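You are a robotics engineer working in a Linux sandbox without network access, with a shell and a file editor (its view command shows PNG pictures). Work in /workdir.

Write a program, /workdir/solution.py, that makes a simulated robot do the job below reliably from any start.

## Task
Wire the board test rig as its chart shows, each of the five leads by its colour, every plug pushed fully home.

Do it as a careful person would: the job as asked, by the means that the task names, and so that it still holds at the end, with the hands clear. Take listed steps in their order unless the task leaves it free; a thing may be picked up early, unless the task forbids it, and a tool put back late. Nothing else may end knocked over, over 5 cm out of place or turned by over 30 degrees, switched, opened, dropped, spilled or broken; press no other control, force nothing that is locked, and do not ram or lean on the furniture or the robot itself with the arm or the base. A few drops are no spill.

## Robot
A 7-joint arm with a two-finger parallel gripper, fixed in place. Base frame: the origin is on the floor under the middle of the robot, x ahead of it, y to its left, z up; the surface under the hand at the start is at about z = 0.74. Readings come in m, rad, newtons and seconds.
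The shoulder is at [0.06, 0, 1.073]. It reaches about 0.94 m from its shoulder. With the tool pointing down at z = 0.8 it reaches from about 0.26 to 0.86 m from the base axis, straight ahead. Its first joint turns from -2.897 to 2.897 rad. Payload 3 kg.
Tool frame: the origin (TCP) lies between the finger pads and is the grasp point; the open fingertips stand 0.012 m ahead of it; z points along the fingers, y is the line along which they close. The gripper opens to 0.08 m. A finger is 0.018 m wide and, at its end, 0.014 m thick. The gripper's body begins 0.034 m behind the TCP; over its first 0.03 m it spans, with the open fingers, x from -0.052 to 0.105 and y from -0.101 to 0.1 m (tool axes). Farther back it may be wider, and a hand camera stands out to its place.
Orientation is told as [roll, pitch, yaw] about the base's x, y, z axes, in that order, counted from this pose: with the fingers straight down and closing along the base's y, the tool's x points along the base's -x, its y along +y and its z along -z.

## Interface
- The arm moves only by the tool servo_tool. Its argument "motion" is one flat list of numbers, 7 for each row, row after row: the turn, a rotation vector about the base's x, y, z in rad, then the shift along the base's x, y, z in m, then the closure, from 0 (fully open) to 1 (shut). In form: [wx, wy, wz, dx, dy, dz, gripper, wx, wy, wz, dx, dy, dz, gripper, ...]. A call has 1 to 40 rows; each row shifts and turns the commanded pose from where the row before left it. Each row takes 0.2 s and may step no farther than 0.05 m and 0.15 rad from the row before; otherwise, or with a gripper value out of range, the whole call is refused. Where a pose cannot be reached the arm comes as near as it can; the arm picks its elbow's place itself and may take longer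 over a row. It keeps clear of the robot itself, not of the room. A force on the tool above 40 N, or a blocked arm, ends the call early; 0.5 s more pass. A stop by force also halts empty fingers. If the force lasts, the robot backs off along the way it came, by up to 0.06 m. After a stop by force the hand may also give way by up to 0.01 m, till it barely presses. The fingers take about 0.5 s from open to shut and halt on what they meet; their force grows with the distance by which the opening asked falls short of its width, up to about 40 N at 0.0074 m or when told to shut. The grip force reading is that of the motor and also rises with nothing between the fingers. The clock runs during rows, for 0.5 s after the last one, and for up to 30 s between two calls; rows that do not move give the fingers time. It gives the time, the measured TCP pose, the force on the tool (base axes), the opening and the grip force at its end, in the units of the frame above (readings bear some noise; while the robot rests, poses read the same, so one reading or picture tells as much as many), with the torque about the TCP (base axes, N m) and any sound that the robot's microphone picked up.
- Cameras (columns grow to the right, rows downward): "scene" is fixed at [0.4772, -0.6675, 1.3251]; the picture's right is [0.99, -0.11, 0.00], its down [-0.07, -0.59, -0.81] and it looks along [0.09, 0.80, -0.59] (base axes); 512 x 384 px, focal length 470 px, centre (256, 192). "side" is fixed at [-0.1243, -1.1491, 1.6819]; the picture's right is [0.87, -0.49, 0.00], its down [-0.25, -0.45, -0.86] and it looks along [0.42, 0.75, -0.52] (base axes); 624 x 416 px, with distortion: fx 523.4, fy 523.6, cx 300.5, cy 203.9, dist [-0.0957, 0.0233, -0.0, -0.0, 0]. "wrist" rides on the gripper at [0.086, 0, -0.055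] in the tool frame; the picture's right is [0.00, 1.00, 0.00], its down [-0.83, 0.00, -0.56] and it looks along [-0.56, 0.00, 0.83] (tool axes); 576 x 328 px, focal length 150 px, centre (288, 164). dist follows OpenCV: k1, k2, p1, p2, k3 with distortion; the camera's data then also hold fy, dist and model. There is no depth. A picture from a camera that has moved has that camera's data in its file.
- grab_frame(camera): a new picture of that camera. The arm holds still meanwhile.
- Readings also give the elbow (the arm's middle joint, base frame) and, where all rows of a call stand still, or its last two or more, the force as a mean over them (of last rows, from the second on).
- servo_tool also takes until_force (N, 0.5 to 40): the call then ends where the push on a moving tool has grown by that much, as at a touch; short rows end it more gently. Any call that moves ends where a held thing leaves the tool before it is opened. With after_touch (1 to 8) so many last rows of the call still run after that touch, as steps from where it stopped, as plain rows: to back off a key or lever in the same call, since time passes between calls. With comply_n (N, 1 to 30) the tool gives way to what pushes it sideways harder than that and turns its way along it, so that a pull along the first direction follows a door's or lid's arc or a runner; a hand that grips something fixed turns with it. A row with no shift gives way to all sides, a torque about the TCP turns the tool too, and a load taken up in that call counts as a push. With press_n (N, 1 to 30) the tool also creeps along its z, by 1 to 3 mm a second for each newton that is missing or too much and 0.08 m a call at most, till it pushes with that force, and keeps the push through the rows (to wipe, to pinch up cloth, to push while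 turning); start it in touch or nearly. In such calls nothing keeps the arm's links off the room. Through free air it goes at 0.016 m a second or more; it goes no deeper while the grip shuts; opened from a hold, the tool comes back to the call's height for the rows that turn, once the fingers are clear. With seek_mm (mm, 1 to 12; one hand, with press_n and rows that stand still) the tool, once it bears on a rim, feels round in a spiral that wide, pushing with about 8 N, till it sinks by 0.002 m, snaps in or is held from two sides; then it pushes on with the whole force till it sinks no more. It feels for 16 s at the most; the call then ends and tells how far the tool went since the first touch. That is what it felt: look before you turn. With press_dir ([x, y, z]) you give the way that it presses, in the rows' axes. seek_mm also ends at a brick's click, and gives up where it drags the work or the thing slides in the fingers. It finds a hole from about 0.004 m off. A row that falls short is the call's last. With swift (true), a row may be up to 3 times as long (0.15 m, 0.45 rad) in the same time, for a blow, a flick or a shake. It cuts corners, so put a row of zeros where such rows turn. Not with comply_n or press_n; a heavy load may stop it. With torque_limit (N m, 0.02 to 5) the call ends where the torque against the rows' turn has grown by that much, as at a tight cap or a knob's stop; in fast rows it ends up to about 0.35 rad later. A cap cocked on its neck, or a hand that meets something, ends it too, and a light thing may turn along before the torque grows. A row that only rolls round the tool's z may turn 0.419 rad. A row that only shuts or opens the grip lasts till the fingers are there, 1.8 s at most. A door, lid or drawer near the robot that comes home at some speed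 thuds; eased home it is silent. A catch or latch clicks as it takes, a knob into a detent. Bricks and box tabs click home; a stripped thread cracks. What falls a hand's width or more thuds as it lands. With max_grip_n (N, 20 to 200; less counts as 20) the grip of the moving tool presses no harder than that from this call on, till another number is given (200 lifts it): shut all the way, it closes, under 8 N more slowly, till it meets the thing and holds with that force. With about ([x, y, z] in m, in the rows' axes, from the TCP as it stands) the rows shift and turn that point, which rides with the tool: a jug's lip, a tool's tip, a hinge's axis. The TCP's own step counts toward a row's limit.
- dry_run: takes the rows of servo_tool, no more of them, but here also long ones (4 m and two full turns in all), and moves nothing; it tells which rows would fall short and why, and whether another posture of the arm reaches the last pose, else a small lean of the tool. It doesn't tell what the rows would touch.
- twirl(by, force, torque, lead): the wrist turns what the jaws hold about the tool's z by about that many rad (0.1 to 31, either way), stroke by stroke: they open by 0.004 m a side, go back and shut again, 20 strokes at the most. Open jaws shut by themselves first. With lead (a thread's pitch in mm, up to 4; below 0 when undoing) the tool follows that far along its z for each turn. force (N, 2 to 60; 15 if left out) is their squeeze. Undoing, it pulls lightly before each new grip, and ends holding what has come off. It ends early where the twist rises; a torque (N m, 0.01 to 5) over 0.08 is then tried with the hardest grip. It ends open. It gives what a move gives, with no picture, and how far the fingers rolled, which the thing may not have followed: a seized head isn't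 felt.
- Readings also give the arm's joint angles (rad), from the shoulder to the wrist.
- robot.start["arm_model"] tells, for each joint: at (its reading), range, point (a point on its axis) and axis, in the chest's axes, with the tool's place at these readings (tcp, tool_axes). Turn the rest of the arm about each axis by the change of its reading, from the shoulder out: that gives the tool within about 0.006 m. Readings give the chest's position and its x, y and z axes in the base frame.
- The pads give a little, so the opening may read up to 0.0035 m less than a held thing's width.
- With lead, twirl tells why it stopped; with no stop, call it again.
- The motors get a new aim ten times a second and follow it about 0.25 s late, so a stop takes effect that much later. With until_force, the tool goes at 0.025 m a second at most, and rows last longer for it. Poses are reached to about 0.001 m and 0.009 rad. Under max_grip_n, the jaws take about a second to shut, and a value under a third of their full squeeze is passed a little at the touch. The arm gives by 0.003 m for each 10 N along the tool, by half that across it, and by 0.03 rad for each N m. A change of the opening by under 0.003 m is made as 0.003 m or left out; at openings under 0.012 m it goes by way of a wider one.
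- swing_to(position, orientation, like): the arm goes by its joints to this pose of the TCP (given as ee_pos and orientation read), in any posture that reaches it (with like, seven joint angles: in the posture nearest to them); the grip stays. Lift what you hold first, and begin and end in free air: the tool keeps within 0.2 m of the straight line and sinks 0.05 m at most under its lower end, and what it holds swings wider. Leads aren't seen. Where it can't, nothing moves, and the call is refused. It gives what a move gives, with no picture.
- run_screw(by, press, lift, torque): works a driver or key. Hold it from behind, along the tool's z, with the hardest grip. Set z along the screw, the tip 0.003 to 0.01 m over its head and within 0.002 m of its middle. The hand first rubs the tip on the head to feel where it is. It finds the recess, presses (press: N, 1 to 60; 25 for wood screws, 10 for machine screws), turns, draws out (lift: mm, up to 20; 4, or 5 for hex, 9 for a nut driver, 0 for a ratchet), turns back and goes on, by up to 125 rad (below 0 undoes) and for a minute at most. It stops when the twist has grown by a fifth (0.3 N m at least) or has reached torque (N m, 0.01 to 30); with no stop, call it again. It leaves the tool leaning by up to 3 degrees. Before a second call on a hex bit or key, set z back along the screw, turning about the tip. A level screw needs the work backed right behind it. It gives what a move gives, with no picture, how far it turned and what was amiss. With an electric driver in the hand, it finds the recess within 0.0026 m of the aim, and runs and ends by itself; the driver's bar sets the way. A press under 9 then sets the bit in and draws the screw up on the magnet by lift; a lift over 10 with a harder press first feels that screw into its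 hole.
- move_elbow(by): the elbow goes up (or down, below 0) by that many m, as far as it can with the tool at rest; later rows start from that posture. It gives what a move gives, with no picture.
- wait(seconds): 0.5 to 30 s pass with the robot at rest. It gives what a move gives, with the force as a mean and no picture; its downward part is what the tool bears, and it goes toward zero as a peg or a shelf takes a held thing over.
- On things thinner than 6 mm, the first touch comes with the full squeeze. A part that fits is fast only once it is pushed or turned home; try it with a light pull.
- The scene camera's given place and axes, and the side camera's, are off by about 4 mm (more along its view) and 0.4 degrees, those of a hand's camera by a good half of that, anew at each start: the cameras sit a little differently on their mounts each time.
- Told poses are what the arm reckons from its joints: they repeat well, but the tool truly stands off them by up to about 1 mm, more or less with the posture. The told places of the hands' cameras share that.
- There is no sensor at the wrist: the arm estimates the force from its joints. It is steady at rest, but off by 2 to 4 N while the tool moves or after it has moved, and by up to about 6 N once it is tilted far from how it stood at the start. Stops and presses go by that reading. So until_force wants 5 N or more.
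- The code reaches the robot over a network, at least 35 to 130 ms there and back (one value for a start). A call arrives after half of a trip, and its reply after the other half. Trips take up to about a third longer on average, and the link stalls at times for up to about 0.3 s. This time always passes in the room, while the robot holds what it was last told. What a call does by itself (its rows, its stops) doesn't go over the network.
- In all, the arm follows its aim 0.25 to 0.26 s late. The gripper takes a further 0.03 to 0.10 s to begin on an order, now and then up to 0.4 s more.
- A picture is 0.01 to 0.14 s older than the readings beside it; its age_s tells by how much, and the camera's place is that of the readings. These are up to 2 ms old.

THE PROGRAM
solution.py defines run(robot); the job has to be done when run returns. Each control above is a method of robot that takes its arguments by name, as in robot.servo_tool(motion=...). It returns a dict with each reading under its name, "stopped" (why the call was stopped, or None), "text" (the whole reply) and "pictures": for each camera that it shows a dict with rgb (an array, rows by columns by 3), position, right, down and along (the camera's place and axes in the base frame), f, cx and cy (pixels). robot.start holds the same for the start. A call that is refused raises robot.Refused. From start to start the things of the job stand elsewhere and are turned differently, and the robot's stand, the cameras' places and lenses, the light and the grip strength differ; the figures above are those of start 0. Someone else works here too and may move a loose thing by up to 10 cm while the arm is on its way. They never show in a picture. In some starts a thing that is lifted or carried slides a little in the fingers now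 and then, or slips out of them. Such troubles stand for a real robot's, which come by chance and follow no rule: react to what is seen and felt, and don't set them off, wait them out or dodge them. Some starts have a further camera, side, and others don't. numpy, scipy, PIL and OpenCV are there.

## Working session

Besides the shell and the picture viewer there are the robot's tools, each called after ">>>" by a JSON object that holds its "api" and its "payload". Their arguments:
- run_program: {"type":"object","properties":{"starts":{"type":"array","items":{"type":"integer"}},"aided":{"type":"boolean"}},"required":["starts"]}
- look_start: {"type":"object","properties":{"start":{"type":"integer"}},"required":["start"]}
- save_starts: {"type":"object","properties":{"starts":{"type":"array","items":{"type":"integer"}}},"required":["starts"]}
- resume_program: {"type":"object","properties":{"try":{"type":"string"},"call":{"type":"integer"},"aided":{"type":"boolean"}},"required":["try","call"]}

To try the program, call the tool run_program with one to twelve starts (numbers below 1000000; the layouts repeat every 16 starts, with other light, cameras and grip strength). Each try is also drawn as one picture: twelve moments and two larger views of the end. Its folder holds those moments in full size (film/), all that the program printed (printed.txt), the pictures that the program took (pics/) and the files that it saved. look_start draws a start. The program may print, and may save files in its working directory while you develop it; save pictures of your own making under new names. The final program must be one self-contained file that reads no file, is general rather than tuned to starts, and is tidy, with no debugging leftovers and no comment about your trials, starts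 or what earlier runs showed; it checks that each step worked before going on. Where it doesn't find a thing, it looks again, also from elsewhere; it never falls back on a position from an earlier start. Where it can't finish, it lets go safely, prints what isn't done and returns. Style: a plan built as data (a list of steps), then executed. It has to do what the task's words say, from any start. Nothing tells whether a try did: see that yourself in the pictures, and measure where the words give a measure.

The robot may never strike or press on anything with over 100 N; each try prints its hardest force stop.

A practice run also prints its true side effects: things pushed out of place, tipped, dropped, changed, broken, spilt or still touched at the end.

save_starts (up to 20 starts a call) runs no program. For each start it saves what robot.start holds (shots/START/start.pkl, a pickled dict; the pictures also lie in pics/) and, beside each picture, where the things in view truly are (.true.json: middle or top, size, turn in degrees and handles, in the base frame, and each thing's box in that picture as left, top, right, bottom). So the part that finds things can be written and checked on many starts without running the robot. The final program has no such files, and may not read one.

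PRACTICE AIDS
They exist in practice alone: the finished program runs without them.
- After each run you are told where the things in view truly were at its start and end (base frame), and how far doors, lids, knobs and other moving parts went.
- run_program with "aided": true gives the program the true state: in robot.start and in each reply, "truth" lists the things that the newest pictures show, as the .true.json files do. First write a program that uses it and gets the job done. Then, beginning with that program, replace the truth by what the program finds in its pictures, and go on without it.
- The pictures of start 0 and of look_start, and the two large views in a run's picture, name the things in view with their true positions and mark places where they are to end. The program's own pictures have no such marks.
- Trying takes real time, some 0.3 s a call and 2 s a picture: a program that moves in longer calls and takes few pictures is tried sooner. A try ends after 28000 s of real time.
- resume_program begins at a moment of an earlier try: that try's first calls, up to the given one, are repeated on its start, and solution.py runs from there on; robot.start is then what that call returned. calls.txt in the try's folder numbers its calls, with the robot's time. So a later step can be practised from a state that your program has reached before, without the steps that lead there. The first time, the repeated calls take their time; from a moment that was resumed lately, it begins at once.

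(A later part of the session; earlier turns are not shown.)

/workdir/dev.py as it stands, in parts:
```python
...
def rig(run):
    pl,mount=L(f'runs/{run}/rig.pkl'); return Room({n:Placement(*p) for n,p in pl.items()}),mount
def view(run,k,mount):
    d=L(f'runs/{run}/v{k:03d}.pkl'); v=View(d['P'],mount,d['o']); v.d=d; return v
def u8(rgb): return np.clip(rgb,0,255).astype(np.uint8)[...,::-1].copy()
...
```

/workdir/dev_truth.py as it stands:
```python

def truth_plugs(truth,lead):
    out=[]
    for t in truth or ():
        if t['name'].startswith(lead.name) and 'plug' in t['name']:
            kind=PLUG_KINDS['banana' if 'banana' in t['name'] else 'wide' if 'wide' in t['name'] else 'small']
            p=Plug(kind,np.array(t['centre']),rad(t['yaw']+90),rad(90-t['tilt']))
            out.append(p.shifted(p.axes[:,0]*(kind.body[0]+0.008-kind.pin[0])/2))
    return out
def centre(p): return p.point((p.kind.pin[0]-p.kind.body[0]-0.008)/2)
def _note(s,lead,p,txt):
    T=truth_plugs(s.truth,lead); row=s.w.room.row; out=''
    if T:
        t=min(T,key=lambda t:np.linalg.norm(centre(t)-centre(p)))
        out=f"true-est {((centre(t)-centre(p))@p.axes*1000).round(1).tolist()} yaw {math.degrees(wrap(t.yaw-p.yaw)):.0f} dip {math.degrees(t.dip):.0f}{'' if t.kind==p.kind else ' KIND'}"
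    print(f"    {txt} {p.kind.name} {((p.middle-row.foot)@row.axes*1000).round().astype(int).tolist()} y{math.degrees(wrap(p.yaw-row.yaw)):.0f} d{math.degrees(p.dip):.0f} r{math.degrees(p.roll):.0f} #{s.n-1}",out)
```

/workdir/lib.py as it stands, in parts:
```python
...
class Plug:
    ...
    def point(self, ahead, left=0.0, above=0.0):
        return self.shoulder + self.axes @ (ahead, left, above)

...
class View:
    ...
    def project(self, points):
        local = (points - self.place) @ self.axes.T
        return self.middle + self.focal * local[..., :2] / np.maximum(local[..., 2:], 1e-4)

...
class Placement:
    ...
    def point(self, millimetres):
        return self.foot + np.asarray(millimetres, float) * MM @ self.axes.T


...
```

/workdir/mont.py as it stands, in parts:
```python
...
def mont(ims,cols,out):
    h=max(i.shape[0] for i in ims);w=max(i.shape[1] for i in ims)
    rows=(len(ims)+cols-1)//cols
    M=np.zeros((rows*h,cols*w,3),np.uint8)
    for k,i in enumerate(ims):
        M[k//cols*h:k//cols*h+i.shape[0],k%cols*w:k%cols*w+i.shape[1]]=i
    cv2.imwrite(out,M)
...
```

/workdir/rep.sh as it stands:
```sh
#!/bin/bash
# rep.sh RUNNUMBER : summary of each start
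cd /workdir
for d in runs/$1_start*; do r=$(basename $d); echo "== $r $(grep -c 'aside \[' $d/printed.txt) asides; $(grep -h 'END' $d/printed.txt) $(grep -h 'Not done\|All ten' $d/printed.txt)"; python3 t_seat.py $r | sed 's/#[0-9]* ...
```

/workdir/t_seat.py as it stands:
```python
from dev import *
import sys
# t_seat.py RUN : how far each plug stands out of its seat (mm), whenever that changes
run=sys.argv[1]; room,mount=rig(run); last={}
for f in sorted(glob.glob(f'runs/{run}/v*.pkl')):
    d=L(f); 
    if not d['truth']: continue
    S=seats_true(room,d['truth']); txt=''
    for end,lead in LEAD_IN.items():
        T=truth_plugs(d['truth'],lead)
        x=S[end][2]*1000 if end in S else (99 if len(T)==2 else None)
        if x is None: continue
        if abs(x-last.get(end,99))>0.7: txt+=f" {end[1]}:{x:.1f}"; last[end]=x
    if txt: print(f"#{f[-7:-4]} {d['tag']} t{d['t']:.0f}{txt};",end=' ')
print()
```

```bash
cd /workdir && ./rep.sh 042 | cut -c1-700; awk 'NR%6==0' /tmp/mem.log
```

```text
== 042_start146 6 asides; END 1595.0  All ten plugs are home.
t309 -:0.1; t423 -:0.8 +:0.0; t509 A:-0.9; t972 BAT+:-0.9; t1053 COM:-0.9; t1157 USB:0.2; t1229 OUT:1.6; t1304 IN:0.5; t1383 5V:0.7; t1534 BAT-:-0.9; 
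Trouble in step ('connect', 'yellow', 1, 0): the fingers did not get down beside the plug
== 042_start153 4 asides; END 1387.1  All ten plugs are home.
t239 -:-1.2; t352 +:-1.2; t501 A:-0.2; t682 BAT+:-0.0; t771 COM:-0.2; t880 USB:-0.6; t954 OUT:-0.9; t1096 5V:-0.4; t1174 IN:-0.8; t1329 BAT-:-0.0; 
    [stop] 390.5 stopped in row 13: the force on the tool passed its limit at [2.5, 2.1, -0.7] [0.5149, 0.2265, 0.7526]
== 042_start154 6 asides; END 1626.2  All ten plugs are home.
t263 -:-0.0; t499 +:-0.2; t586 A:-0.7; t775 BAT+:-0.7; t1049 COM:-0.7; t1166 USB:-0.7; t1242 OUT:0.8; t1333 5V:0.6; t1409 IN:0.4; t1564 BAT-:-0.7; 
== 042_start159 8 asides; END 1783.9  All ten plugs are home.
t264 -:0.3; t454 +:0.3; t548 A:-0.5; t812 BAT+:0.6; t1068 COM:-0.5; t1234 OUT:0.6; t1314 USB:0.9; t1390 IN:0.6; t1531 5V:1.0; t1703 BAT-:-0.4; 
Trouble in step ('connect', 'yellow', 1, 0): the plug stuck on its way in
    look black n2 0.69 out 3.5
    look black n3 0.69 out 3.5
== 042_start171 5 asides; END 2026.9  All ten plugs are home.
t512 -:0.4; t638 +:0.2; t965 A:-0.9; t1103 BAT+:-0.6; t1194 COM:-0.9; t1297 USB:0.0; t1370 OUT:0.1; t1440 IN:-0.3; t1512 5V:1.0; t1695 -:99.0; t1865 -:0.4; t1965 BAT-:-0.6; 
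Trouble in step ('connect', 'black', 0): the fingers did not get down beside the plug
Trouble in step ('connect', 'black', 0): the fingers closed on nothing
Trouble in step ('connect', 'black', 0): the fingers did not get down beside the plug
Trouble in step ('connect', 'red', 0, 1): the plug did not go in
== 042_start174 9 asides; END 1798.0  All ten plugs are home.
t263 -:0.1; t443 +:-0.1; t566 -:0.8; t620 -:0.1; t657 A:-0.4; t973 BAT+:-0.3; t1069 COM:-0.4; t1257 OUT:1.1; t1335 USB:0.5; t1477 5V:1.2; t1558 IN:-0.0; t1707 -:0.8; t1738 BAT-:-0.3; 
```

```bash
cd /workdir && sed -n '/connect black 0/,/draw_out/p' runs/042_start171/printed.txt | grep -v "push" | cut -c1-130 | head -60; sed -n '/set_aside/,/connect yellow/p;/connect_last/,/inspect hub/p' runs/042_start171/printed.txt | grep -v "push" | cut -c1-130 | head -40;  python3 - <<'E'
from dev import *
run='042_start171'; room,mount=rig(run); ims=[]
for k in (22,24,25,27):
    v=view(run,k,mount); print(k,v.d['tag'])
    c=v.project(room.row.point((-70,60,0))[None])[0].astype(int)
    c+=200; im=cv2.copyMakeBorder(u8(v.d['P']['rgb']),200,200,200,200,cv2.BORDER_CONSTANT)
    im=cv2.resize(im[c[1]-90:c[1]+70,c[0]-150:c[0]+150],None,fx=2.4,fy=2.4,interpolation=cv2.INTER_CUBIC); cv2.putText(im,str(k),(3,14),0,0.5,(0,255,0),1); ims.append(im)
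mont(ims,2,'v/m.png')
E
```

```text
connect black 0 87.5
    find 0.91 banana [-66, -59, 5] y-78 d0 r0 #25 true-est [0.1, -0.3, 0.2] yaw -0 dip 0
    find 0.86 banana [-24, -49, 5] y-78 d0 r0 #25 true-est [1.1, -0.8, 0.2] yaw -0 dip 0
    shift grasp cable 0.253 skew 0.0 cov 0.0 135 180 [-8.   0.   7.1]
    touch 4.0
    touch 3.9
Trouble in step ('connect', 'black', 0): the fingers did not get down beside the plug
connect black 0 145.2
    find 0.91 banana [-66, -58, 5] y-77 d0 r0 #32 true-est [0.4, -0.3, 0.2] yaw 0 dip 0
    find 0.87 banana [-24, -49, 5] y-78 d0 r0 #32 true-est [1.3, -0.9, 0.2] yaw 0 dip 0
    shift grasp cable 0.283 skew 0.0 cov 0.0 142 180 [-8.   0.   7.1]
    touch 4.0
    touch 3.9
    grip 0.0 31.7
Trouble in step ('connect', 'black', 0): the fingers closed on nothing
connect black 0 205.2
    find 0.91 banana [-66, -56, 5] y-80 d0 r0 #39 true-est [0.3, -0.8, 0.2] yaw 1 dip 0
    find 0.85 banana [-24, -42, 5] y-77 d0 r0 #39 true-est [0.8, -0.8, 0.2] yaw 0 dip 0
    shift grasp cable 0.253 skew 0.0 cov 0.0 295 180 [-8.   0.   7.1]
    touch 4.3
    touch 4.4
Trouble in step ('connect', 'black', 0): the fingers did not get down beside the plug
connect black 0 265.8
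    find 0.90 banana [-66, -56, 5] y-81 d0 r0 #46 true-est [0.3, -0.7, 0.2] yaw -0 dip 0
    find 0.84 banana [-24, -42, 5] y-77 d0 r0 #46 true-est [0.8, -0.8, 0.2] yaw 0 dip 0
    shift grasp cable 0.128 skew 0.0 cov 0.107 142 0 [8.  0.  7.1]
    grip 0.0024 43.2
    aside [-240.  210.    2.] 30
    find 0.89 banana [-43, 4, 5] y-60 d0 r0 #53 true-est [-0.2, -0.8, 0.2] yaw -1 dip 0
    find 0.79 banana [-185, 115, 5] y-61 d0 r0 #56 true-est [0.9, -0.7, 1.2] yaw 1 dip 6
    shift grasp cable 0.063 skew 0.0 cov 0.039 54 0 [8.  0.  7.1]
    grip 0.0026 42.6
    aside [-300.  300.    2.] 30
    find 0.91 banana [-61, 33, 5] y-58 d0 r0 #63 true-est [-0.1, -0.4, 0.2] yaw 0 dip 0
    find 0.81 banana [-243, 233, 7] y-24 d1 r16 #66 true-est [-0.3, -0.6, -0.3] yaw -1 dip 0
      try False 0 0
      try False 0 0
      try True 10 0
      try True 1 0
    hover 0.79 banana [-243, 233, 7] y-24 d1 r16 #67 true-est [-0.3, -0.6, -0.3] yaw -1 dip 0
    grip 0.011 43.4
    in hand 0.011 - sw -0 banana [-29, 188, 27] y-0 d0 r0 #68 true-est [-0.4, 0.5, -1.0] yaw 0 dip 1
draw_out black 0.07 (-130, -50, 0) 503.1
set_aside black (-220, 90, 0) 960.5
connect yellow 1 0 1010.0
connect_last black 1564.6
    spread 180 0
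    aside [-180.    0.    6.] -30
    find 0.90 banana [-181, 6, 5] y2 d0 r0 #209 true-est [0.3, 0.8, 0.2] yaw -1 dip 0
    find 0.80 banana [-78, 64, 5] y-14 d0 r0 #212 true-est [0.2, 0.4, 0.2] yaw 0 dip 0
    shift grasp cable 0.053 skew 0.0 cov 0.02 50 180 [-8.   0.   7.1]
    touch -0.0
    grip 0.0022 42.9
    aside [-180.  150.    2.] 0
    find 0.89 banana [-142, 138, 5] y-17 d0 r0 #219 true-est [-0.1, 0.3, 0.2] yaw 0 dip 0
    find 0.90 banana [-181, 6, 5] y2 d0 r0 #222 true-est [0.6, 0.7, 0.2] yaw -1 dip 0
      try True 0 0
    hover 0.86 banana [-142, 138, 5] y-17 d0 r0 #223 true-est [-0.1, 0.3, 0.2] yaw 0 dip 0
    touch -0.1
    grip 0.0113 42.5
    in hand 0.0113 - sw -0 banana [-29, 188, 26] y-0 d0 r0 #224 true-est [0.6, 0.2, 0.8] yaw 0 dip 0
    find 0.89 banana [-183, 5, 5] y7 d0 r0 #231 true-est [0.5, 0.6, 0.2] yaw -1 dip 0
      try True 0 0
    hover 0.84 banana [-183, 5, 5] y7 d0 r0 #232 true-est [0.5, 0.6, 0.2] yaw -1 dip 0
    touch -0.3
    grip 0.0113 43.0
    in hand 0.0113 BAT- sw -0 banana [24, -152, 72] y180 d90 r0 #233 true-est [0.4, -1.5, 0.8] yaw 2 dip 89
inspect hub 1959.8
22 find black
24 find black
25 find black
27 find black
```

View /workdir/v/m.png

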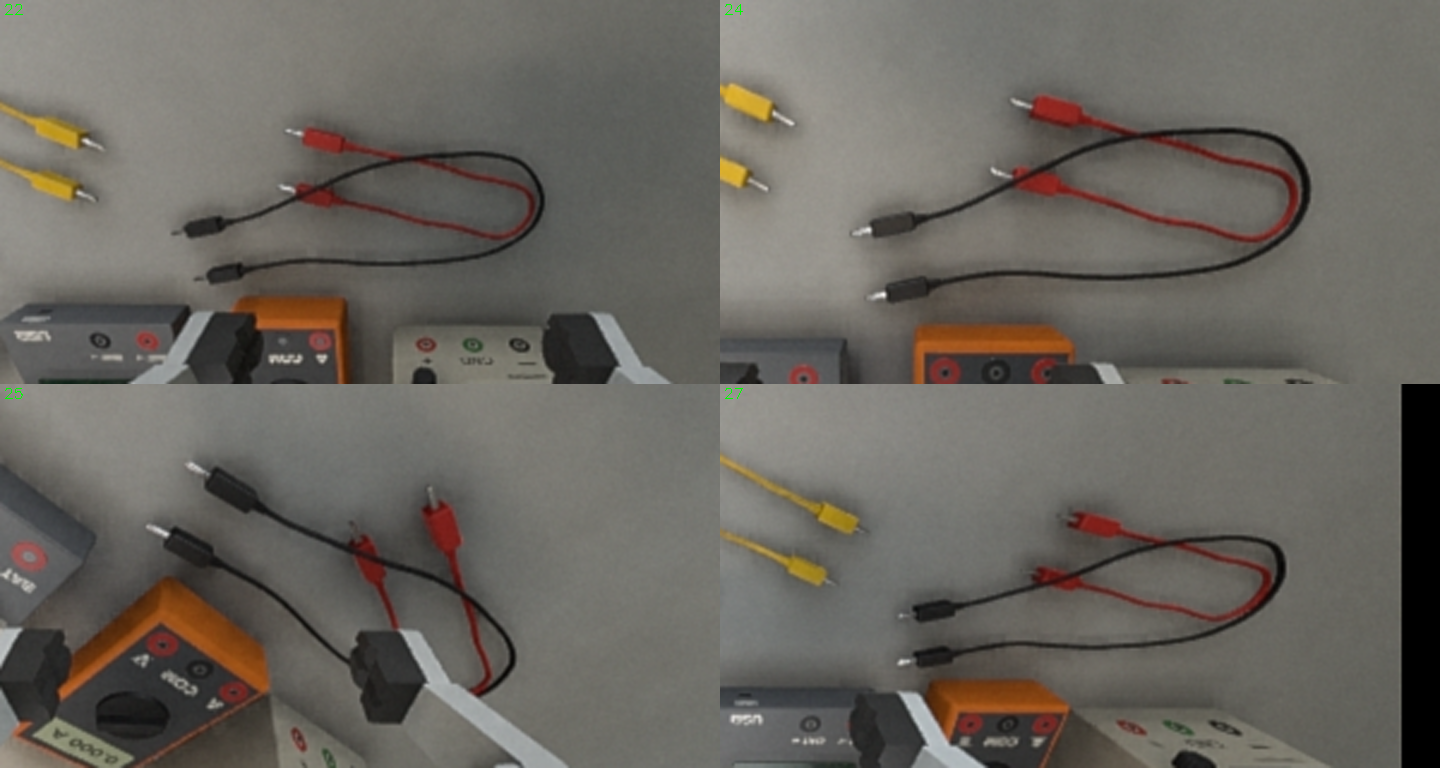

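```bash
cd /workdir && ls && wc -l src/* && cat build.sh && cat src/h_job.py
```

```text
base0.py
base1.py
build.sh
chk.py
dev.py
dev_hook.py
dev_truth.py
ed.py
exp.py
exp_job.py
exp_truth.py
he0.pkl
hv.py
lay.py
lib.py
mkres.py
mont.py
old_g_eyes.py
old_h_job.py
pics
pl.sh
pv.py
rep.sh
runs
sc.pkl
shots
show.py
solution.py
solution_030.py
src
src_023
src_024
src_027
src_028
src_030
start0
t.py
t1.py
t2.py
t_ck.py
t_ck2.py
t_ck3.py
t_ck4.py
t_ck5.py
t_cl.py
t_clu.py
t_clu2.py
t_clu3.py
t_cnt.py
t_cov.py
t_do.py
t_do2.py
t_fa.py
t_fence.py
t_own.py
t_sc.py
t_sc2.py
t_sc3.py
t_seat.py
t_skew.py
t_top.py
t_tr.py
t_v.py
t_x.py
tools.py
v
  113 src/a_head.py
  223 src/b_geom.py
  124 src/c_rig.py
  118 src/c_room.py
  147 src/d_arm.py
   81 src/e_survey.py
  295 src/f_plugs.py
  197 src/g_eyes.py
  624 src/h_job.py
 1922 total
#!/bin/bash
# ./build.sh final -> solution.py without "# dev" lines ; ./build.sh dev [FILE] -> sources + dev hook (+ FILE)
cd /workdir
cat src/*.py | grep -v '  # dev$' | python3 -c "
import re,sys
sys.stdout.write(re.sub(r'\n+(# -{20,})',r'\n\n\n\1',sys.stdin.read()))" > lib.py
if [ "$1" = final ]; then cp lib.py solution.py; else cat src/*.py dev_hook.py $2 > solution.py; fi
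python3 -c "import solution"


# ---------------------------------------------------------------- handling plugs

TIP_GAP = 0.0012
OVER_CABLES = 0.0045
HOVER = 0.04
SNAG_FORCE = 14
PROBES = sorted(((1.6 * column, 1.8 * row + 0.9 * (column % 2)) for column in range(-2, 3) for row in range(-3, 3)),
                key=lambda probe: math.hypot(1.7 * probe[0], probe[1] + 0.4))[:18]


def fingertip_drop(tilt):
    """How far the fingers reach below the grasp point."""
    return 0.012 * math.cos(tilt) + 0.009 * abs(math.sin(tilt))


def fingertips(pose):
    """The height of the fingers' lowest edge."""
    return pose.point[2] - fingertip_drop(pose.tilt)


def wrist_twist(pose):
    """How far the wrist is turned from the middle of its range."""
    return abs(pose.yaw - bearing(pose.point) - rad(45))


def hold_on(kind, slope, back, tip_gap=TIP_GAP):
    """The hold (degrees, mm) that takes a lying plug with the fingertips tip_gap over the bench."""
    tilt = rad(min(slope, 180 - slope))
    return Hold.of(rad(slope), back * MM, fingertip_drop(tilt) + tip_gap - kind.body[2] / 2)


def working_holds(kind):
    """Holds in which a plug can be pushed home, the best first."""
    if kind.name == "banana":
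        return [hold_on(kind, 47, back) for back in (20, 24)]
    return [hold_on(kind, slope, back) for back in (15, 19) for slope in (180, 165)]


def shifting_holds(kind):
    """Holds that serve to lay a plug, or a piece of cable, elsewhere."""
    if kind == CABLE:
        return [hold_on(kind, slope, 8, -0.003) for slope in (180, 0)]
    return ([hold_on(kind, slope, back) for back in (14, 21, 6) for slope in (180, 0, 20, 160)]
            + [hold_on(kind, slope, back, OVER_CABLES) for back in (14, 19, 7) for slope in (180, 0)])


def as_felt(part, kinds, opening):
    """The plug of one of these kinds that fits the fingers' opening, or None. A banana plug may be held on edge."""
    for kind in kinds if part.kind != CABLE else ():
        flat = Plug.about(kind, part.middle, part.yaw, part.dip)
        if abs(opening - flat.width) < 0.0008:
            return flat
        on_edge = replace(flat, roll=math.pi / 4)
        if kind.name == "banana" and flat.width < opening < on_edge.width + 0.0005:
            return on_edge
    return None


def standing_off(seat, gap):
    """The plug drawn back from its seat until its tip is gap before the socket."""
    return seat.shifted(-seat.axes[:, 0] * (seat.kind.pin[0] + gap))


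def approach_gap(end):
    return 0.03 if INSTRUMENTS[end[0]].size[2] > 60 else 0.015


@dataclass(frozen=True)
class Grasp(Sighting):
    """A hold on a part of a lead that was seen."""
    hold: Hold = None

    @property
    def pose(self):
        return self.hold.pose_for(self.part)

    @property
    def cargo(self):
        return cargo_points(self.hold, self.part.kind)

    @property
    def frees(self):
        """Whether the lead's end can be drawn out from under another lead by this grasp."""
        return 0 < self.covered < self.behind - 0.015


class Planner:
    """Chooses grasps, ways and places that the hand has room for and the arm can reach."""

    def __init__(self, arm, room, eyes):
        self.arm, self.room, self.eyes = arm, room, eyes
        self.tried, self.parked = [], []

    def fits(self, grasp):
        return min(self.room.clearance(grasp.pose.shifted(UP * rise), grasp.jaws) for rise in (0, HOVER)) > 0.003

    def is_cornered(self, seen):
        """Whether the plug lies so hard by an instrument that the hand has little or no room to take it."""
        holds = working_holds if self.room.gap(seen.part.middle) < 0.045 else shifting_holds
        return not any(self.fits(Grasp(**vars(seen), hold=hold)) for hold in holds(seen.part.kind))

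    def note_try(self, grasp):
        self.tried.append(replace(grasp, pictures=()))

    def times_tried(self, grasp):
        """How often the fingers have gone for this lead at this very spot."""
        radius = 0.025 if grasp.part.kind == CABLE else 0.006
        return sum(other.lead == grasp.lead and np.linalg.norm(other.pose.point - grasp.pose.point) < radius
                   for other in self.tried if (other.part.kind == CABLE) == (grasp.part.kind == CABLE))

    def way_to(self, grasp):
        hover = grasp.pose.shifted(UP * HOVER)
        return find_way(self.arm, self.room, hover, grasp.jaws, 0.15, after=[grasp.pose])

    def seats_for(self, end, hold, roll):
        """Poses for the plug in its socket that leave the hand room, the best first."""
        upright = self.room.seat(end).dip > 0
        rated = []
        for swivel in np.radians((0, 15, -15, 30, -30, 45, -45, 60, -60) if upright else (0,)):
            seat = replace(self.room.seat(end, swivel), roll=roll)
            gap = min(self.room.clearance(hold.pose_for(plug), seat.width + 0.005)
                      for plug in (seat, standing_off(seat, 0.01)))
            if gap > -0.001:
                rated.append((min(gap, 0.004) - 0.002 * abs(swivel), seat))
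        return [seat for _, seat in sorted(rated, key=lambda pair: -pair[0])]

    def carry(self, grasp, end, before=()):
        """A seat and the way to it, from the last of the poses before or else from where the tool is; or None."""
        start, hold = before[-1] if before else self.arm.aim, grasp.hold
        for seat in self.seats_for(end, hold, grasp.part.roll):
            goal = hold.pose_for(standing_off(seat, approach_gap(end)))
            over_others = np.linalg.norm(goal.point - start.point) > 0.25 and grasp.lead.length > 0.4 and seat.dip > 0
            way = find_way(self.arm, self.room, goal, seat.width, 0.16 if over_others else 0.04, grasp.cargo,
                           before, [hold.pose_for(seat.shifted(seat.axes[:, 0] * 0.012))])
            if way:
                return seat, way
        return None

    def working_grasp(self, plugs, ends):
        """A grasp in which a plug can be both picked up and pushed home in one of the sockets, or None."""
        for seen, end in itertools.product(plugs, ends):
            if seen.part.kind != self.room.seat(end).kind or seen.score < (0.82 if seen.part.dip > 0.1 else SURE):
                continue
            for hold in working_holds(seen.part.kind):
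                grasp = Grasp(**vars(seen), hold=hold)
                print('      try', self.fits(grasp), self.eyes.in_fingers_way(grasp), self.times_tried(grasp))  # dev
                if self.fits(grasp) and self.eyes.in_fingers_way(grasp) < 10 and self.times_tried(grasp) < 2:
                    way = self.way_to(grasp)
                    if way and self.carry(grasp, end, way + [grasp.pose]):
                        return grasp
        return None

    def shifting_grasp(self, plugs):
        """The grasp, on a plug or else on its cable, that meets the least of other leads and lifts none; or None."""
        rated = []
        for seen in plugs + [piece for seen in plugs for piece in self.eyes.cable_behind(seen)]:
            for rank, hold in enumerate(shifting_holds(seen.part.kind)):
                grasp = Grasp(**vars(seen), hold=hold)
                if self.fits(grasp):
                    twist = max(0.0, wrist_twist(grasp.pose) - rad(90))
                    cost = self.eyes.in_fingers_way(grasp) + 0.6 * rank + 5 * twist + 80 * self.times_tried(grasp)
                    cost += 200 * (any(plug.covered for plug in plugs) and not grasp.frees)
                    cost += 40 + 400 * seen.behind if seen.part.kind == CABLE else 70 * (seen.score < SURE)
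                    cost += 15 * abs(seen.skew) + 30 * seen.tangled - 100 * min(self.room.gap(seen.part.middle), 0.12)
                    rated.append((cost, grasp))
        for cost, grasp in sorted(rated, key=lambda pair: pair[0]):
            if not self.eyes.is_fenced_in(grasp) and self.way_to(grasp):
                print('    shift grasp', grasp.part.kind.name, round(grasp.behind, 3), 'skew', round(grasp.skew, 1), 'cov', round(grasp.covered, 3), round(cost), round(math.degrees(grasp.hold.slope)), grasp.hold.shoulder * 1000)  # dev
                return grasp
        return None

    def is_handy(self, place):
        """Whether a plug that is laid there can be picked up for its socket, even if its cable turns it a little."""
        for by in np.radians((0, -35, 35)):
            pose = working_holds(place.kind)[0].pose_for(Plug.about(place.kind, place.middle, place.yaw + by))
            outward = math.cos(pose.yaw - bearing(pose.point)) * math.sin(pose.tilt)
            wrist = np.linalg.norm(pose.point[:2]) - 0.2 * outward
            if not (wrist_twist(pose) < rad(150) and 0.42 < wrist < 0.78
                    and self.room.gap(pose.point + HAND_BODY @ pose.axes.T) > 0.02):
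                return False
        return True

    def parking_places(self, grasp, near, urge):
        """Poses on the free bench for the held part that leave its plug handy, the best first.

        Urge weighs the distance from near against that from where the part lay.
        A cable turns its plug to point away from the lead's other end, and a plug trails behind a dragged cable.
        """
        part, trailing = grasp.part, np.clip(grasp.behind - 0.015, 0.0, 0.11)
        anchors = [self.room.seated[end].point(-0.06) for end in grasp.lead.ends if end in self.room.seated]
        used = [place for lead, place in self.parked if lead == grasp.lead]
        reach = grasp.lead.length - max(grasp.behind, 0.025) - 0.075
        grid, rated = (range(-300, -80, 30), range(-510, 331, 30)), []
        for (depth, left), crowding in zip(itertools.product(*grid), self.eyes.crowding(grasp, *grid).ravel()):
            middle = self.room.row.point((depth, left, 0)) + UP * part.kind.body[2] / 2
            remote = 0.7 * (np.linalg.norm(middle - part.middle) + urge * np.linalg.norm(middle - near)) + 2 * crowding
            remote += 2 * grasp.frees * max(0.0, grasp.covered + 0.05 - (part.middle - middle) @ heading(part.yaw))
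            remote += 2 * (part.kind == CABLE and not grasp.frees) * max(0.0, grasp.behind + 0.07 + depth * MM)
            remote += 0.2 * sum(np.linalg.norm(middle - place) < 0.05 for place in used)
            for swing in np.radians(range(-150, 181, 30)):
                yaw = part.yaw + swing
                if all(np.linalg.norm(middle - heading(yaw) * 0.05 - anchor) < reach for anchor in anchors):
                    strain = 0.04 * sum(abs(wrap(bearing(middle - anchor) - yaw)) for anchor in anchors)
                    strain += 0.06 * abs(swing) + trailing * abs(wrap(bearing(part.middle - middle) - yaw))
                    rated.append((remote + strain, middle, yaw))
        for _, middle, yaw in sorted(rated, key=lambda entry: entry[0]):
            plug = Plug.about(part.kind, middle + heading(yaw) * trailing, yaw)
            if self.is_handy(plug) and self.eyes.bench_free(plug, part):
                yield Plug.about(part.kind, middle, yaw)

    def way_to_park(self, grasp, near, urge):
        """The way on which the held part is laid down on a free place of the bench."""
        for place in itertools.islice(self.parking_places(grasp, near, urge), 60):
            goal = replace(grasp.hold.pose_for(place), yaw=grasp.pose.yaw + place.yaw - grasp.part.yaw)
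            goal = goal.shifted(UP * max(0.0, self.room.table + TIP_GAP - fingertips(goal)))
            if self.room.clearance(goal, replace(grasp, skew=0.0).jaws) > 0.003:
                over, floor = goal.shifted(UP * 0.01), 0.0 if grasp.frees else 0.05
                way = find_way(self.arm, self.room, over, self.arm.opening, floor, grasp.cargo, after=[goal])
                if way:
                    print('    aside', ((place.middle - self.room.row.foot) @ self.room.row.axes * 1000).round(), round(math.degrees(place.yaw - grasp.part.yaw)))  # dev
                    self.parked.append((grasp.lead, place.middle))
                    return way + [goal]
        raise Trouble("there is no free place to lay the plug")

    def way_to_spread(self, grasp):
        """The way on which a lead, held by one plug, is lifted clear and then trailed across the free bench."""
        arm, row, lefts = self.arm, self.room.row, range(-330, 211, 30)
        crowding = self.eyes.crowding(grasp, (-250, -200, -150), lefts).mean(axis=0)
        here = (arm.point - row.foot) @ row.axes[:, 1] / MM
        spans = sorted((crowding[min(first, last):max(first, last) + 1].mean() + 1e-4 * abs(lefts[first] - here),
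                        lefts[first], lefts[last])
                       for first, last in itertools.permutations(range(len(lefts)), 2) if abs(first - last) == 6)
        tilt, height = grasp.hold.pose_for(replace(grasp.part, dip=0.0)).tilt, min(grasp.lead.length, 0.42) / MM
        for _, first, last in spans:
            top = Pose(row.point((-220, first, height)), arm.aim.yaw, tilt)
            low = replace(top, point=row.point((-220, last, 90)))
            way = find_way(arm, self.room, top, arm.opening, 0.0, grasp.cargo, after=[low])
            if way:
                print('    spread', first, last)  # dev
                return way + [low]
        raise Trouble("there is no way to lift the lead")


class Wiring:
    """The steps of the job, and the skills that they are made of."""

    def __init__(self, robot):
        self.arm = Arm(robot)
        self.room = self.eyes = self.planner = self.held = None
        self.verified, self.strained = set(), set()
        self.fruitless_picks = 0

    def plugs_in(self):
        return len(self.room.seated) if self.room else 0

    def seated_ends(self, lead):
        return [end for end in lead.ends if end in self.room.seated]

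    def note_strain(self):
        """After a stop by force, note the plugs that may have been pulled at: those near, and the held lead's."""
< truncated lines 349-402 >
...ntil_force=SNAG_FORCE)
        if not arm.is_holding():
            raise Trouble("the plug slipped out of the fingers")
        if not arrived:
            raise Trouble("the lead snagged" if arm.stopped else "the arm fell short of its goal")

    def let_go(self, retreat):
        self.arm.grip(self.arm.opening + 0.006)
        self.held = None
        self.arm.go(self.arm.aim.shifted(retreat * 0.03), step=0.008)
        self.arm.go(self.arm.aim.shifted(retreat * 0.03 + UP * 0.02), step=0.015)

    def lay_down(self, near, urge=0.4):
        """Lay the held part on the bench, so that its plug can be taken for its socket."""
        *way, goal = self.planner.way_to_park(self.held, near, urge)
        self.carry(way)
        self.arm.move(goal, step=0.004, until_force=6)
        self.let_go(UP)

    def press_in(self, seat, hold, limit):
        """Push the plug along the socket's axis with up to limit (N), and ease off again.

        Gives how far the plug then stands out from its seat.
        """
        arm, along = self.arm, seat.axes[:, 0]
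        home, idle = hold.pose_for(seat).point, arm.force
        log = []  # dev
        short, force = (home - arm.point) @ along, 0.0
        for _ in range(25):
            arm.nudge(along * np.clip((limit + 2 - force) / 3000, 0.0007, 0.003))
            before, short, force = short, (home - arm.point) @ along, (idle - arm.force) @ along
            log.append(f'{short * 1000:.1f}:{force:.0f}' + '!' * ('out of reach' in arm.robot.last['text']))  # dev
            missed = force > 9 and short > (0.008 if before - short < 0.0003 else 0.0115)
            if missed and seat.kind.name == "banana" or force > limit or short < -0.004 or arm.stopped:
                break
        print('    push', ' '.join(log), '| side', ((arm.point - home) @ seat.axes * 1000).round(1)[1:], ((arm.force - idle) @ seat.axes).round()[1:])  # dev
        arm.ease_off(force)
        return short

    def feel_in(self, seat, hold):
        """Feel for the socket and push the pin into it. Gives how far the plug still stands out."""
        for left, above in PROBES:
            trial = seat.shifted(seat.axes @ (0.0, left * MM, above * MM))
            self.arm.settle(hold.pose_for(standing_off(trial, 0.003)))
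            short = self.press_in(trial, hold, 21)
            if seat.kind.pin[0] - short > min(seat.kind.pin[0] - 0.002, 0.0065):
                return short
            self.arm.go(hold.pose_for(standing_off(trial, 0.003)), step=0.005)
        self.arm.go(hold.pose_for(standing_off(seat, 0.012)), step=0.005)
        raise Trouble("the plug did not go in")

    def push_home(self, end, seat, hold, short):
        """With the fingers round a plug whose pin is in its socket, take hold anew and push till it goes no farther."""
        arm, along = self.arm, seat.axes[:, 0]
        self.held = None
        self.room.seated.pop(end, None)
        for pushes in range(1, 6):
            before = max(short, 0.0)
            plug = seat.shifted(-along * before)
            arm.grip(seat.width + 0.005)
            arm.go(arm.aim.shifted(along * ((hold.pose_for(plug).point - arm.point) @ along - 0.003)), step=0.005)
            arm.grip(0.0)
            if not arm.is_holding():
                self.strained.update(LEAD_IN[end].ends)
                raise Trouble("the plug is not in its socket")
            gripped = hold.as_gripped(arm, plug)
            short = self.press_in(seat, gripped, 26)
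            if before - max(short, 0.0) < 0.0008 and short > -0.002:
                break
        if short > 0.003:
            arm.go(gripped.pose_for(standing_off(seat, 0.012)), step=0.004)
            self.held = Grasp(LEAD_IN[end], seat, hold=gripped)
            raise Trouble("the plug stuck on its way in")
        self.room.seated[end] = seat
        self.strained.discard(end)
        if pushes > 2 or short > 0.0012:
            self.strained.add(end)
        self.fruitless_picks = 0
        self.let_go(-arm.axes[:, 2])

    def insert(self, ends):
        """Take the held plug to one of these sockets and push it home. Gives whether there was a way to one."""
        lead, hold = self.held.lead, self.held.hold
        for end in ends:
            carry = self.room.seat(end).kind == self.held.part.kind and self.planner.carry(self.held, end)
            if carry:
                seat, way = carry
                self.carry(way)
                self.arm.robot.tag = 'hand ' + lead.name; self.arm.look()  # dev
                self.arm.robot.note(lead, hold.plug_at(self.arm.pose, seat.kind), f'in hand {self.arm.opening} {end[1]} sw {math.degrees(wrap(2 * (seat.yaw - self.room.row.yaw)) / 2):.0f}')  # dev
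                self.push_home(end, seat, hold, self.feel_in(seat, hold))
                return True
        return False

    def return_to(self, end):
        """Bring the open fingers round the plug that should be in this socket. Gives its seat and the hold."""
        arm, room = self.arm, self.room
        before = room.seated.pop(end)
        hold = working_holds(before.kind)[0]
        seats = self.planner.seats_for(end, hold, before.roll)
        room.seated[end] = before
        arm.width = before.width + 0.005
        for seat in sorted(seats, key=lambda seat: abs(wrap(seat.yaw - before.yaw))):
            goal = hold.pose_for(seat.shifted(-seat.axes[:, 0] * 0.003))
            way = find_way(arm, room, goal.shifted(-goal.axes[:, 2] * 0.04), arm.width, 0.15, after=[goal])
            if way:
                arm.go(*way)
                arm.go(goal, step=0.003, until_force=12)
                return seat, hold
        raise Trouble("there is no way to the plug")

    def unplug(self, end):
        """Draw the plug out of this socket and keep hold of it."""
        arm = self.arm
        seat, hold = self.return_to(end)
        del self.room.seated[end]
        arm.grip(0.0)
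        if not arm.is_holding():
            raise Trouble("the plug is not in its socket")
        self.held = Grasp(LEAD_IN[end], seat, hold=hold.as_gripped(arm, seat))
        arm.go(self.held.hold.pose_for(standing_off(seat, approach_gap(end))), step=0.004)

    def lay_out(self, lead):
        """Free a plug that is hidden, hemmed in or twisted: lift its lead by the other end and lay it out anew."""
        seated = self.seated_ends(lead)
        if not seated:
            raise Trouble("neither plug of the lead was found where the fingers can take it")
        self.fruitless_picks = 0
        self.unplug(seated[0])
        self.carry(self.planner.way_to_spread(self.held))
        self.held = replace(self.held, part=self.held.hold.plug_at(self.arm.aim, self.held.part.kind))
        self.lay_down(self.held.part.middle)

    def find(self, lead):
        if self.arm.is_wound_up():
            self.stand_clear()
        return self.eyes.find(lead)

    def shift_loose_plugs(self, lead, is_astray, place, urge):
        """While a loose plug of the lead is astray, lay it near this place (mm, in the row's axes)."""
        while len(self.seated_ends(lead)) < 2 and self.fruitless_picks < 4:
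            grasp = self.planner.shifting_grasp([seen for seen in self.find(lead) if is_astray(seen.part.middle)])
            if not grasp:
                break
            self.pick_up(grasp)
            self.lay_down(self.room.row.point(place), urge)

    def in_front_of(self, point):
        return self.room.row.point((-130, (point - self.room.row.foot) @ self.room.row.axes[:, 1] / MM, 0))

    def back_off(self):
        """Draw the hand a little away from whatever it is near, on the freest way."""
        arm, out = self.arm, -self.room.row.axes[:, 0]

        def freedom(direction):
            return sum(min(0.008, self.room.clearance(arm.aim.shifted(direction * by), arm.width))
                       for by in (0.01, 0.02, 0.03, 0.04))

        directions = sorted((-arm.axes[:, 2], UP, unit(UP + out), unit(0.3 * UP + out)), key=freedom, reverse=True)
        goals = [Pose(arm.aim.point + direction * 0.04, arm.aim.yaw + swing, arm.aim.tilt + lean)
                 for direction in directions for swing, lean in ((0, 0), (0, 0.2), (0, -0.2), (0.3, 0), (-0.3, 0))]
        arm.move(next((goal for goal in goals if arm.can_reach(goal)), goals[0]), step=0.008, until_force=12)

    def recover(self):
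        """Lay whatever is held back near its place, and take the open hand up and back to its first posture."""
        arm = self.arm
        self.note_strain()
        if self.held and arm.is_holding():
            try:
                self.lay_down(self.held.part.middle)
            except Trouble:
                arm.move(arm.aim.at_height(self.room.table + fingertip_drop(arm.aim.tilt) + 0.004), until_force=8)
        self.held = None
        arm.grip(max(arm.opening + 0.006, 0.016))
        if self.room:
            self.back_off()
        self.stand_clear()

    # the steps that a plan is made of

    def survey(self):
        if not self.room:
            self.room = survey(self.arm)
            self.eyes = Eyes(self.arm, self.room)
            self.planner = Planner(self.arm, self.room, self.eyes)
            _pk.dump(({n:(p.foot,p.yaw) for n,p in self.room.placements.items()},self.arm.mount),open('rig.pkl','wb'))  # dev
            print('RIG', self.room.row.foot, round(math.degrees(self.room.row.yaw), 1))  # dev

    def connect(self, colour, *which):
        """Push the lead's loose plugs home in these of its two sockets; two alike go in this order."""
        lead, shifts = CHART[colour], 0
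        for moves in itertools.count():
            open_ends = [lead.ends[k] for k in which if lead.ends[k] not in self.room.seated]
            ends = list({self.room.seat(end).kind: end for end in reversed(open_ends)}.values())[::-1]
            if not ends:
                return
            if moves == 12:
                raise Trouble("the plug does not stay where it can be taken")
            plugs = self.find(lead)
            cornered = [seen for seen in plugs if self.planner.is_cornered(seen)]
            first = self.planner.shifting_grasp(cornered) if shifts < 2 and self.fruitless_picks < 3 else None
            free = not first and (shifts > 1 or not any(seen.covered for seen in plugs))
            single = [seen for seen in plugs if shifts > 3 or not seen.tangled]
            if len(single) < len(plugs): print('    TANGLED')  # dev
            working = self.planner.working_grasp(single, ends) if free else None
            grasp = first or working or (shifts < 5 and self.planner.shifting_grasp(plugs))
            if not grasp or self.fruitless_picks > 6 and self.seated_ends(lead):
                self.lay_out(lead)
                shifts = 0
            elif self.pick_up(grasp) and working and self.insert(ends):
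                shifts = 0
            else:
                self.lay_down(self.in_front_of(self.room.seat(ends[0]).shoulder))
                shifts += 1

    def connect_last(self, colour):
        """Finish the lead that is strung across other sockets, once all the other plugs are in."""
        if all(len(self.seated_ends(other)) == 2 for other in all_but(CHART[colour])):
            self.connect(colour, 0, 1)

    def draw_out(self, colour, gap, place):
        """Take the lead's loose plugs a gap (m) away from the instruments, where other leads are going to hang."""
        self.shift_loose_plugs(CHART[colour], lambda point: self.room.gap(point) < gap, place, urge=0.8)

    def set_aside(self, colour, place):
        """Lay the lead's loose plug near this place, out of the other leads' way."""
        near = self.room.row.point(place)
        self.shift_loose_plugs(CHART[colour], lambda point: np.linalg.norm(point - near) > 0.13, place, urge=2.5)

    def inspect(self, instrument):
        """Look at the plugs in an instrument's sockets. Push again those that were pulled at or are not seen home."""
        self.verified = {end for end in self.verified if end[0] != instrument}
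        for upright in (False, True):
            ends = [end for end, seat in self.room.seated.items() if (end[0], seat.dip > 0) == (instrument, upright)]
            doubtful = self.eyes.doubtful(ends) if ends else []
            for end in [end for end in ends if end in doubtful or end in self.strained]:
                self.strained.discard(end)
                self.push_home(end, *self.return_to(end), 0.0)
            self.verified.update(ends)

    def stand_clear(self):
        """Take the hand up and away from the rig, into the posture in which the arm began.

        Where the joints allow no straight way, the hand works itself up into free air and swings from there.
        """
        arm = self.arm
        for free_air in (0.3, 0.25, 0.22, 0.2, 0.18, 0.16, 0.13, 0.1):
            way = find_way(arm, self.room, REST, arm.width, 0.2) if self.room else [REST]
            if way and arm.move(*way):
                arm.swing_to(REST)
                return
            if not way and arm.point[2] > TABLE_Z + free_air and arm.swing_to(REST):
                return
            self.note_strain()
            if self.room:
                self.back_off()


# ---------------------------------------------------------------- the plan

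REST = Pose(np.array([0.48, 0.0, 1.02]), 0.0)
ATTEMPTS, ROUNDS = 4, 6
INSPECTION = [("inspect", instrument) for instrument in ("hub", "tester", "board", "meter", "supply")]
PLAN = [
    ("survey",),
    ("connect", "black", 0),
    ("draw_out", "black", 0.07, (-130, -50, 0)),
    ("connect", "red", 0, 1),
    ("set_aside", "black", (-220, 90, 0)),
    ("connect", "yellow", 1, 0),
    ("draw_out", "white", 0.11, (-190, -340, 0)),
    ("connect", "blue", 0, 1),
    ("connect", "white", 0, 1),
    *INSPECTION,
    ("connect_last", "black"),
    *INSPECTION,
    ("stand_clear",),
]


def carry_out(job, step):
    """Do one step of the plan, starting it anew after a trouble."""
    name, *arguments = step
    job.fruitless_picks = 0
    for _ in range(ATTEMPTS):
        print(name, *arguments, job.arm.robot.last['clock'])  # dev
        try:
            return getattr(job, name)(*arguments)
        except (Trouble, job.arm.robot.Refused, ValueError) as trouble:
            print(f"Trouble in step {step}: {trouble}")
            job.recover()


def run(robot):
    robot = _Spy(robot)  # dev
    job = Wiring(robot)
    robot.w = job  # dev
    for rounds_left in reversed(range(ROUNDS)):
        for step in PLAN:
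            before = job.plugs_in()
            carry_out(job, step)
            if not job.room or (rounds_left and job.plugs_in() < before):
                job.verified.clear()
                break
        missing = [f"{lead.name} lead in {' '.join(end)}" for end, lead in LEAD_IN.items() if end not in job.verified]
        if not missing:
            break
    print("Not done: " + "; ".join(missing) if missing else "All ten plugs are home.")
    print('END', robot.last['clock'], '\n.' + ' ' * 2500 + '.')  # dev
```

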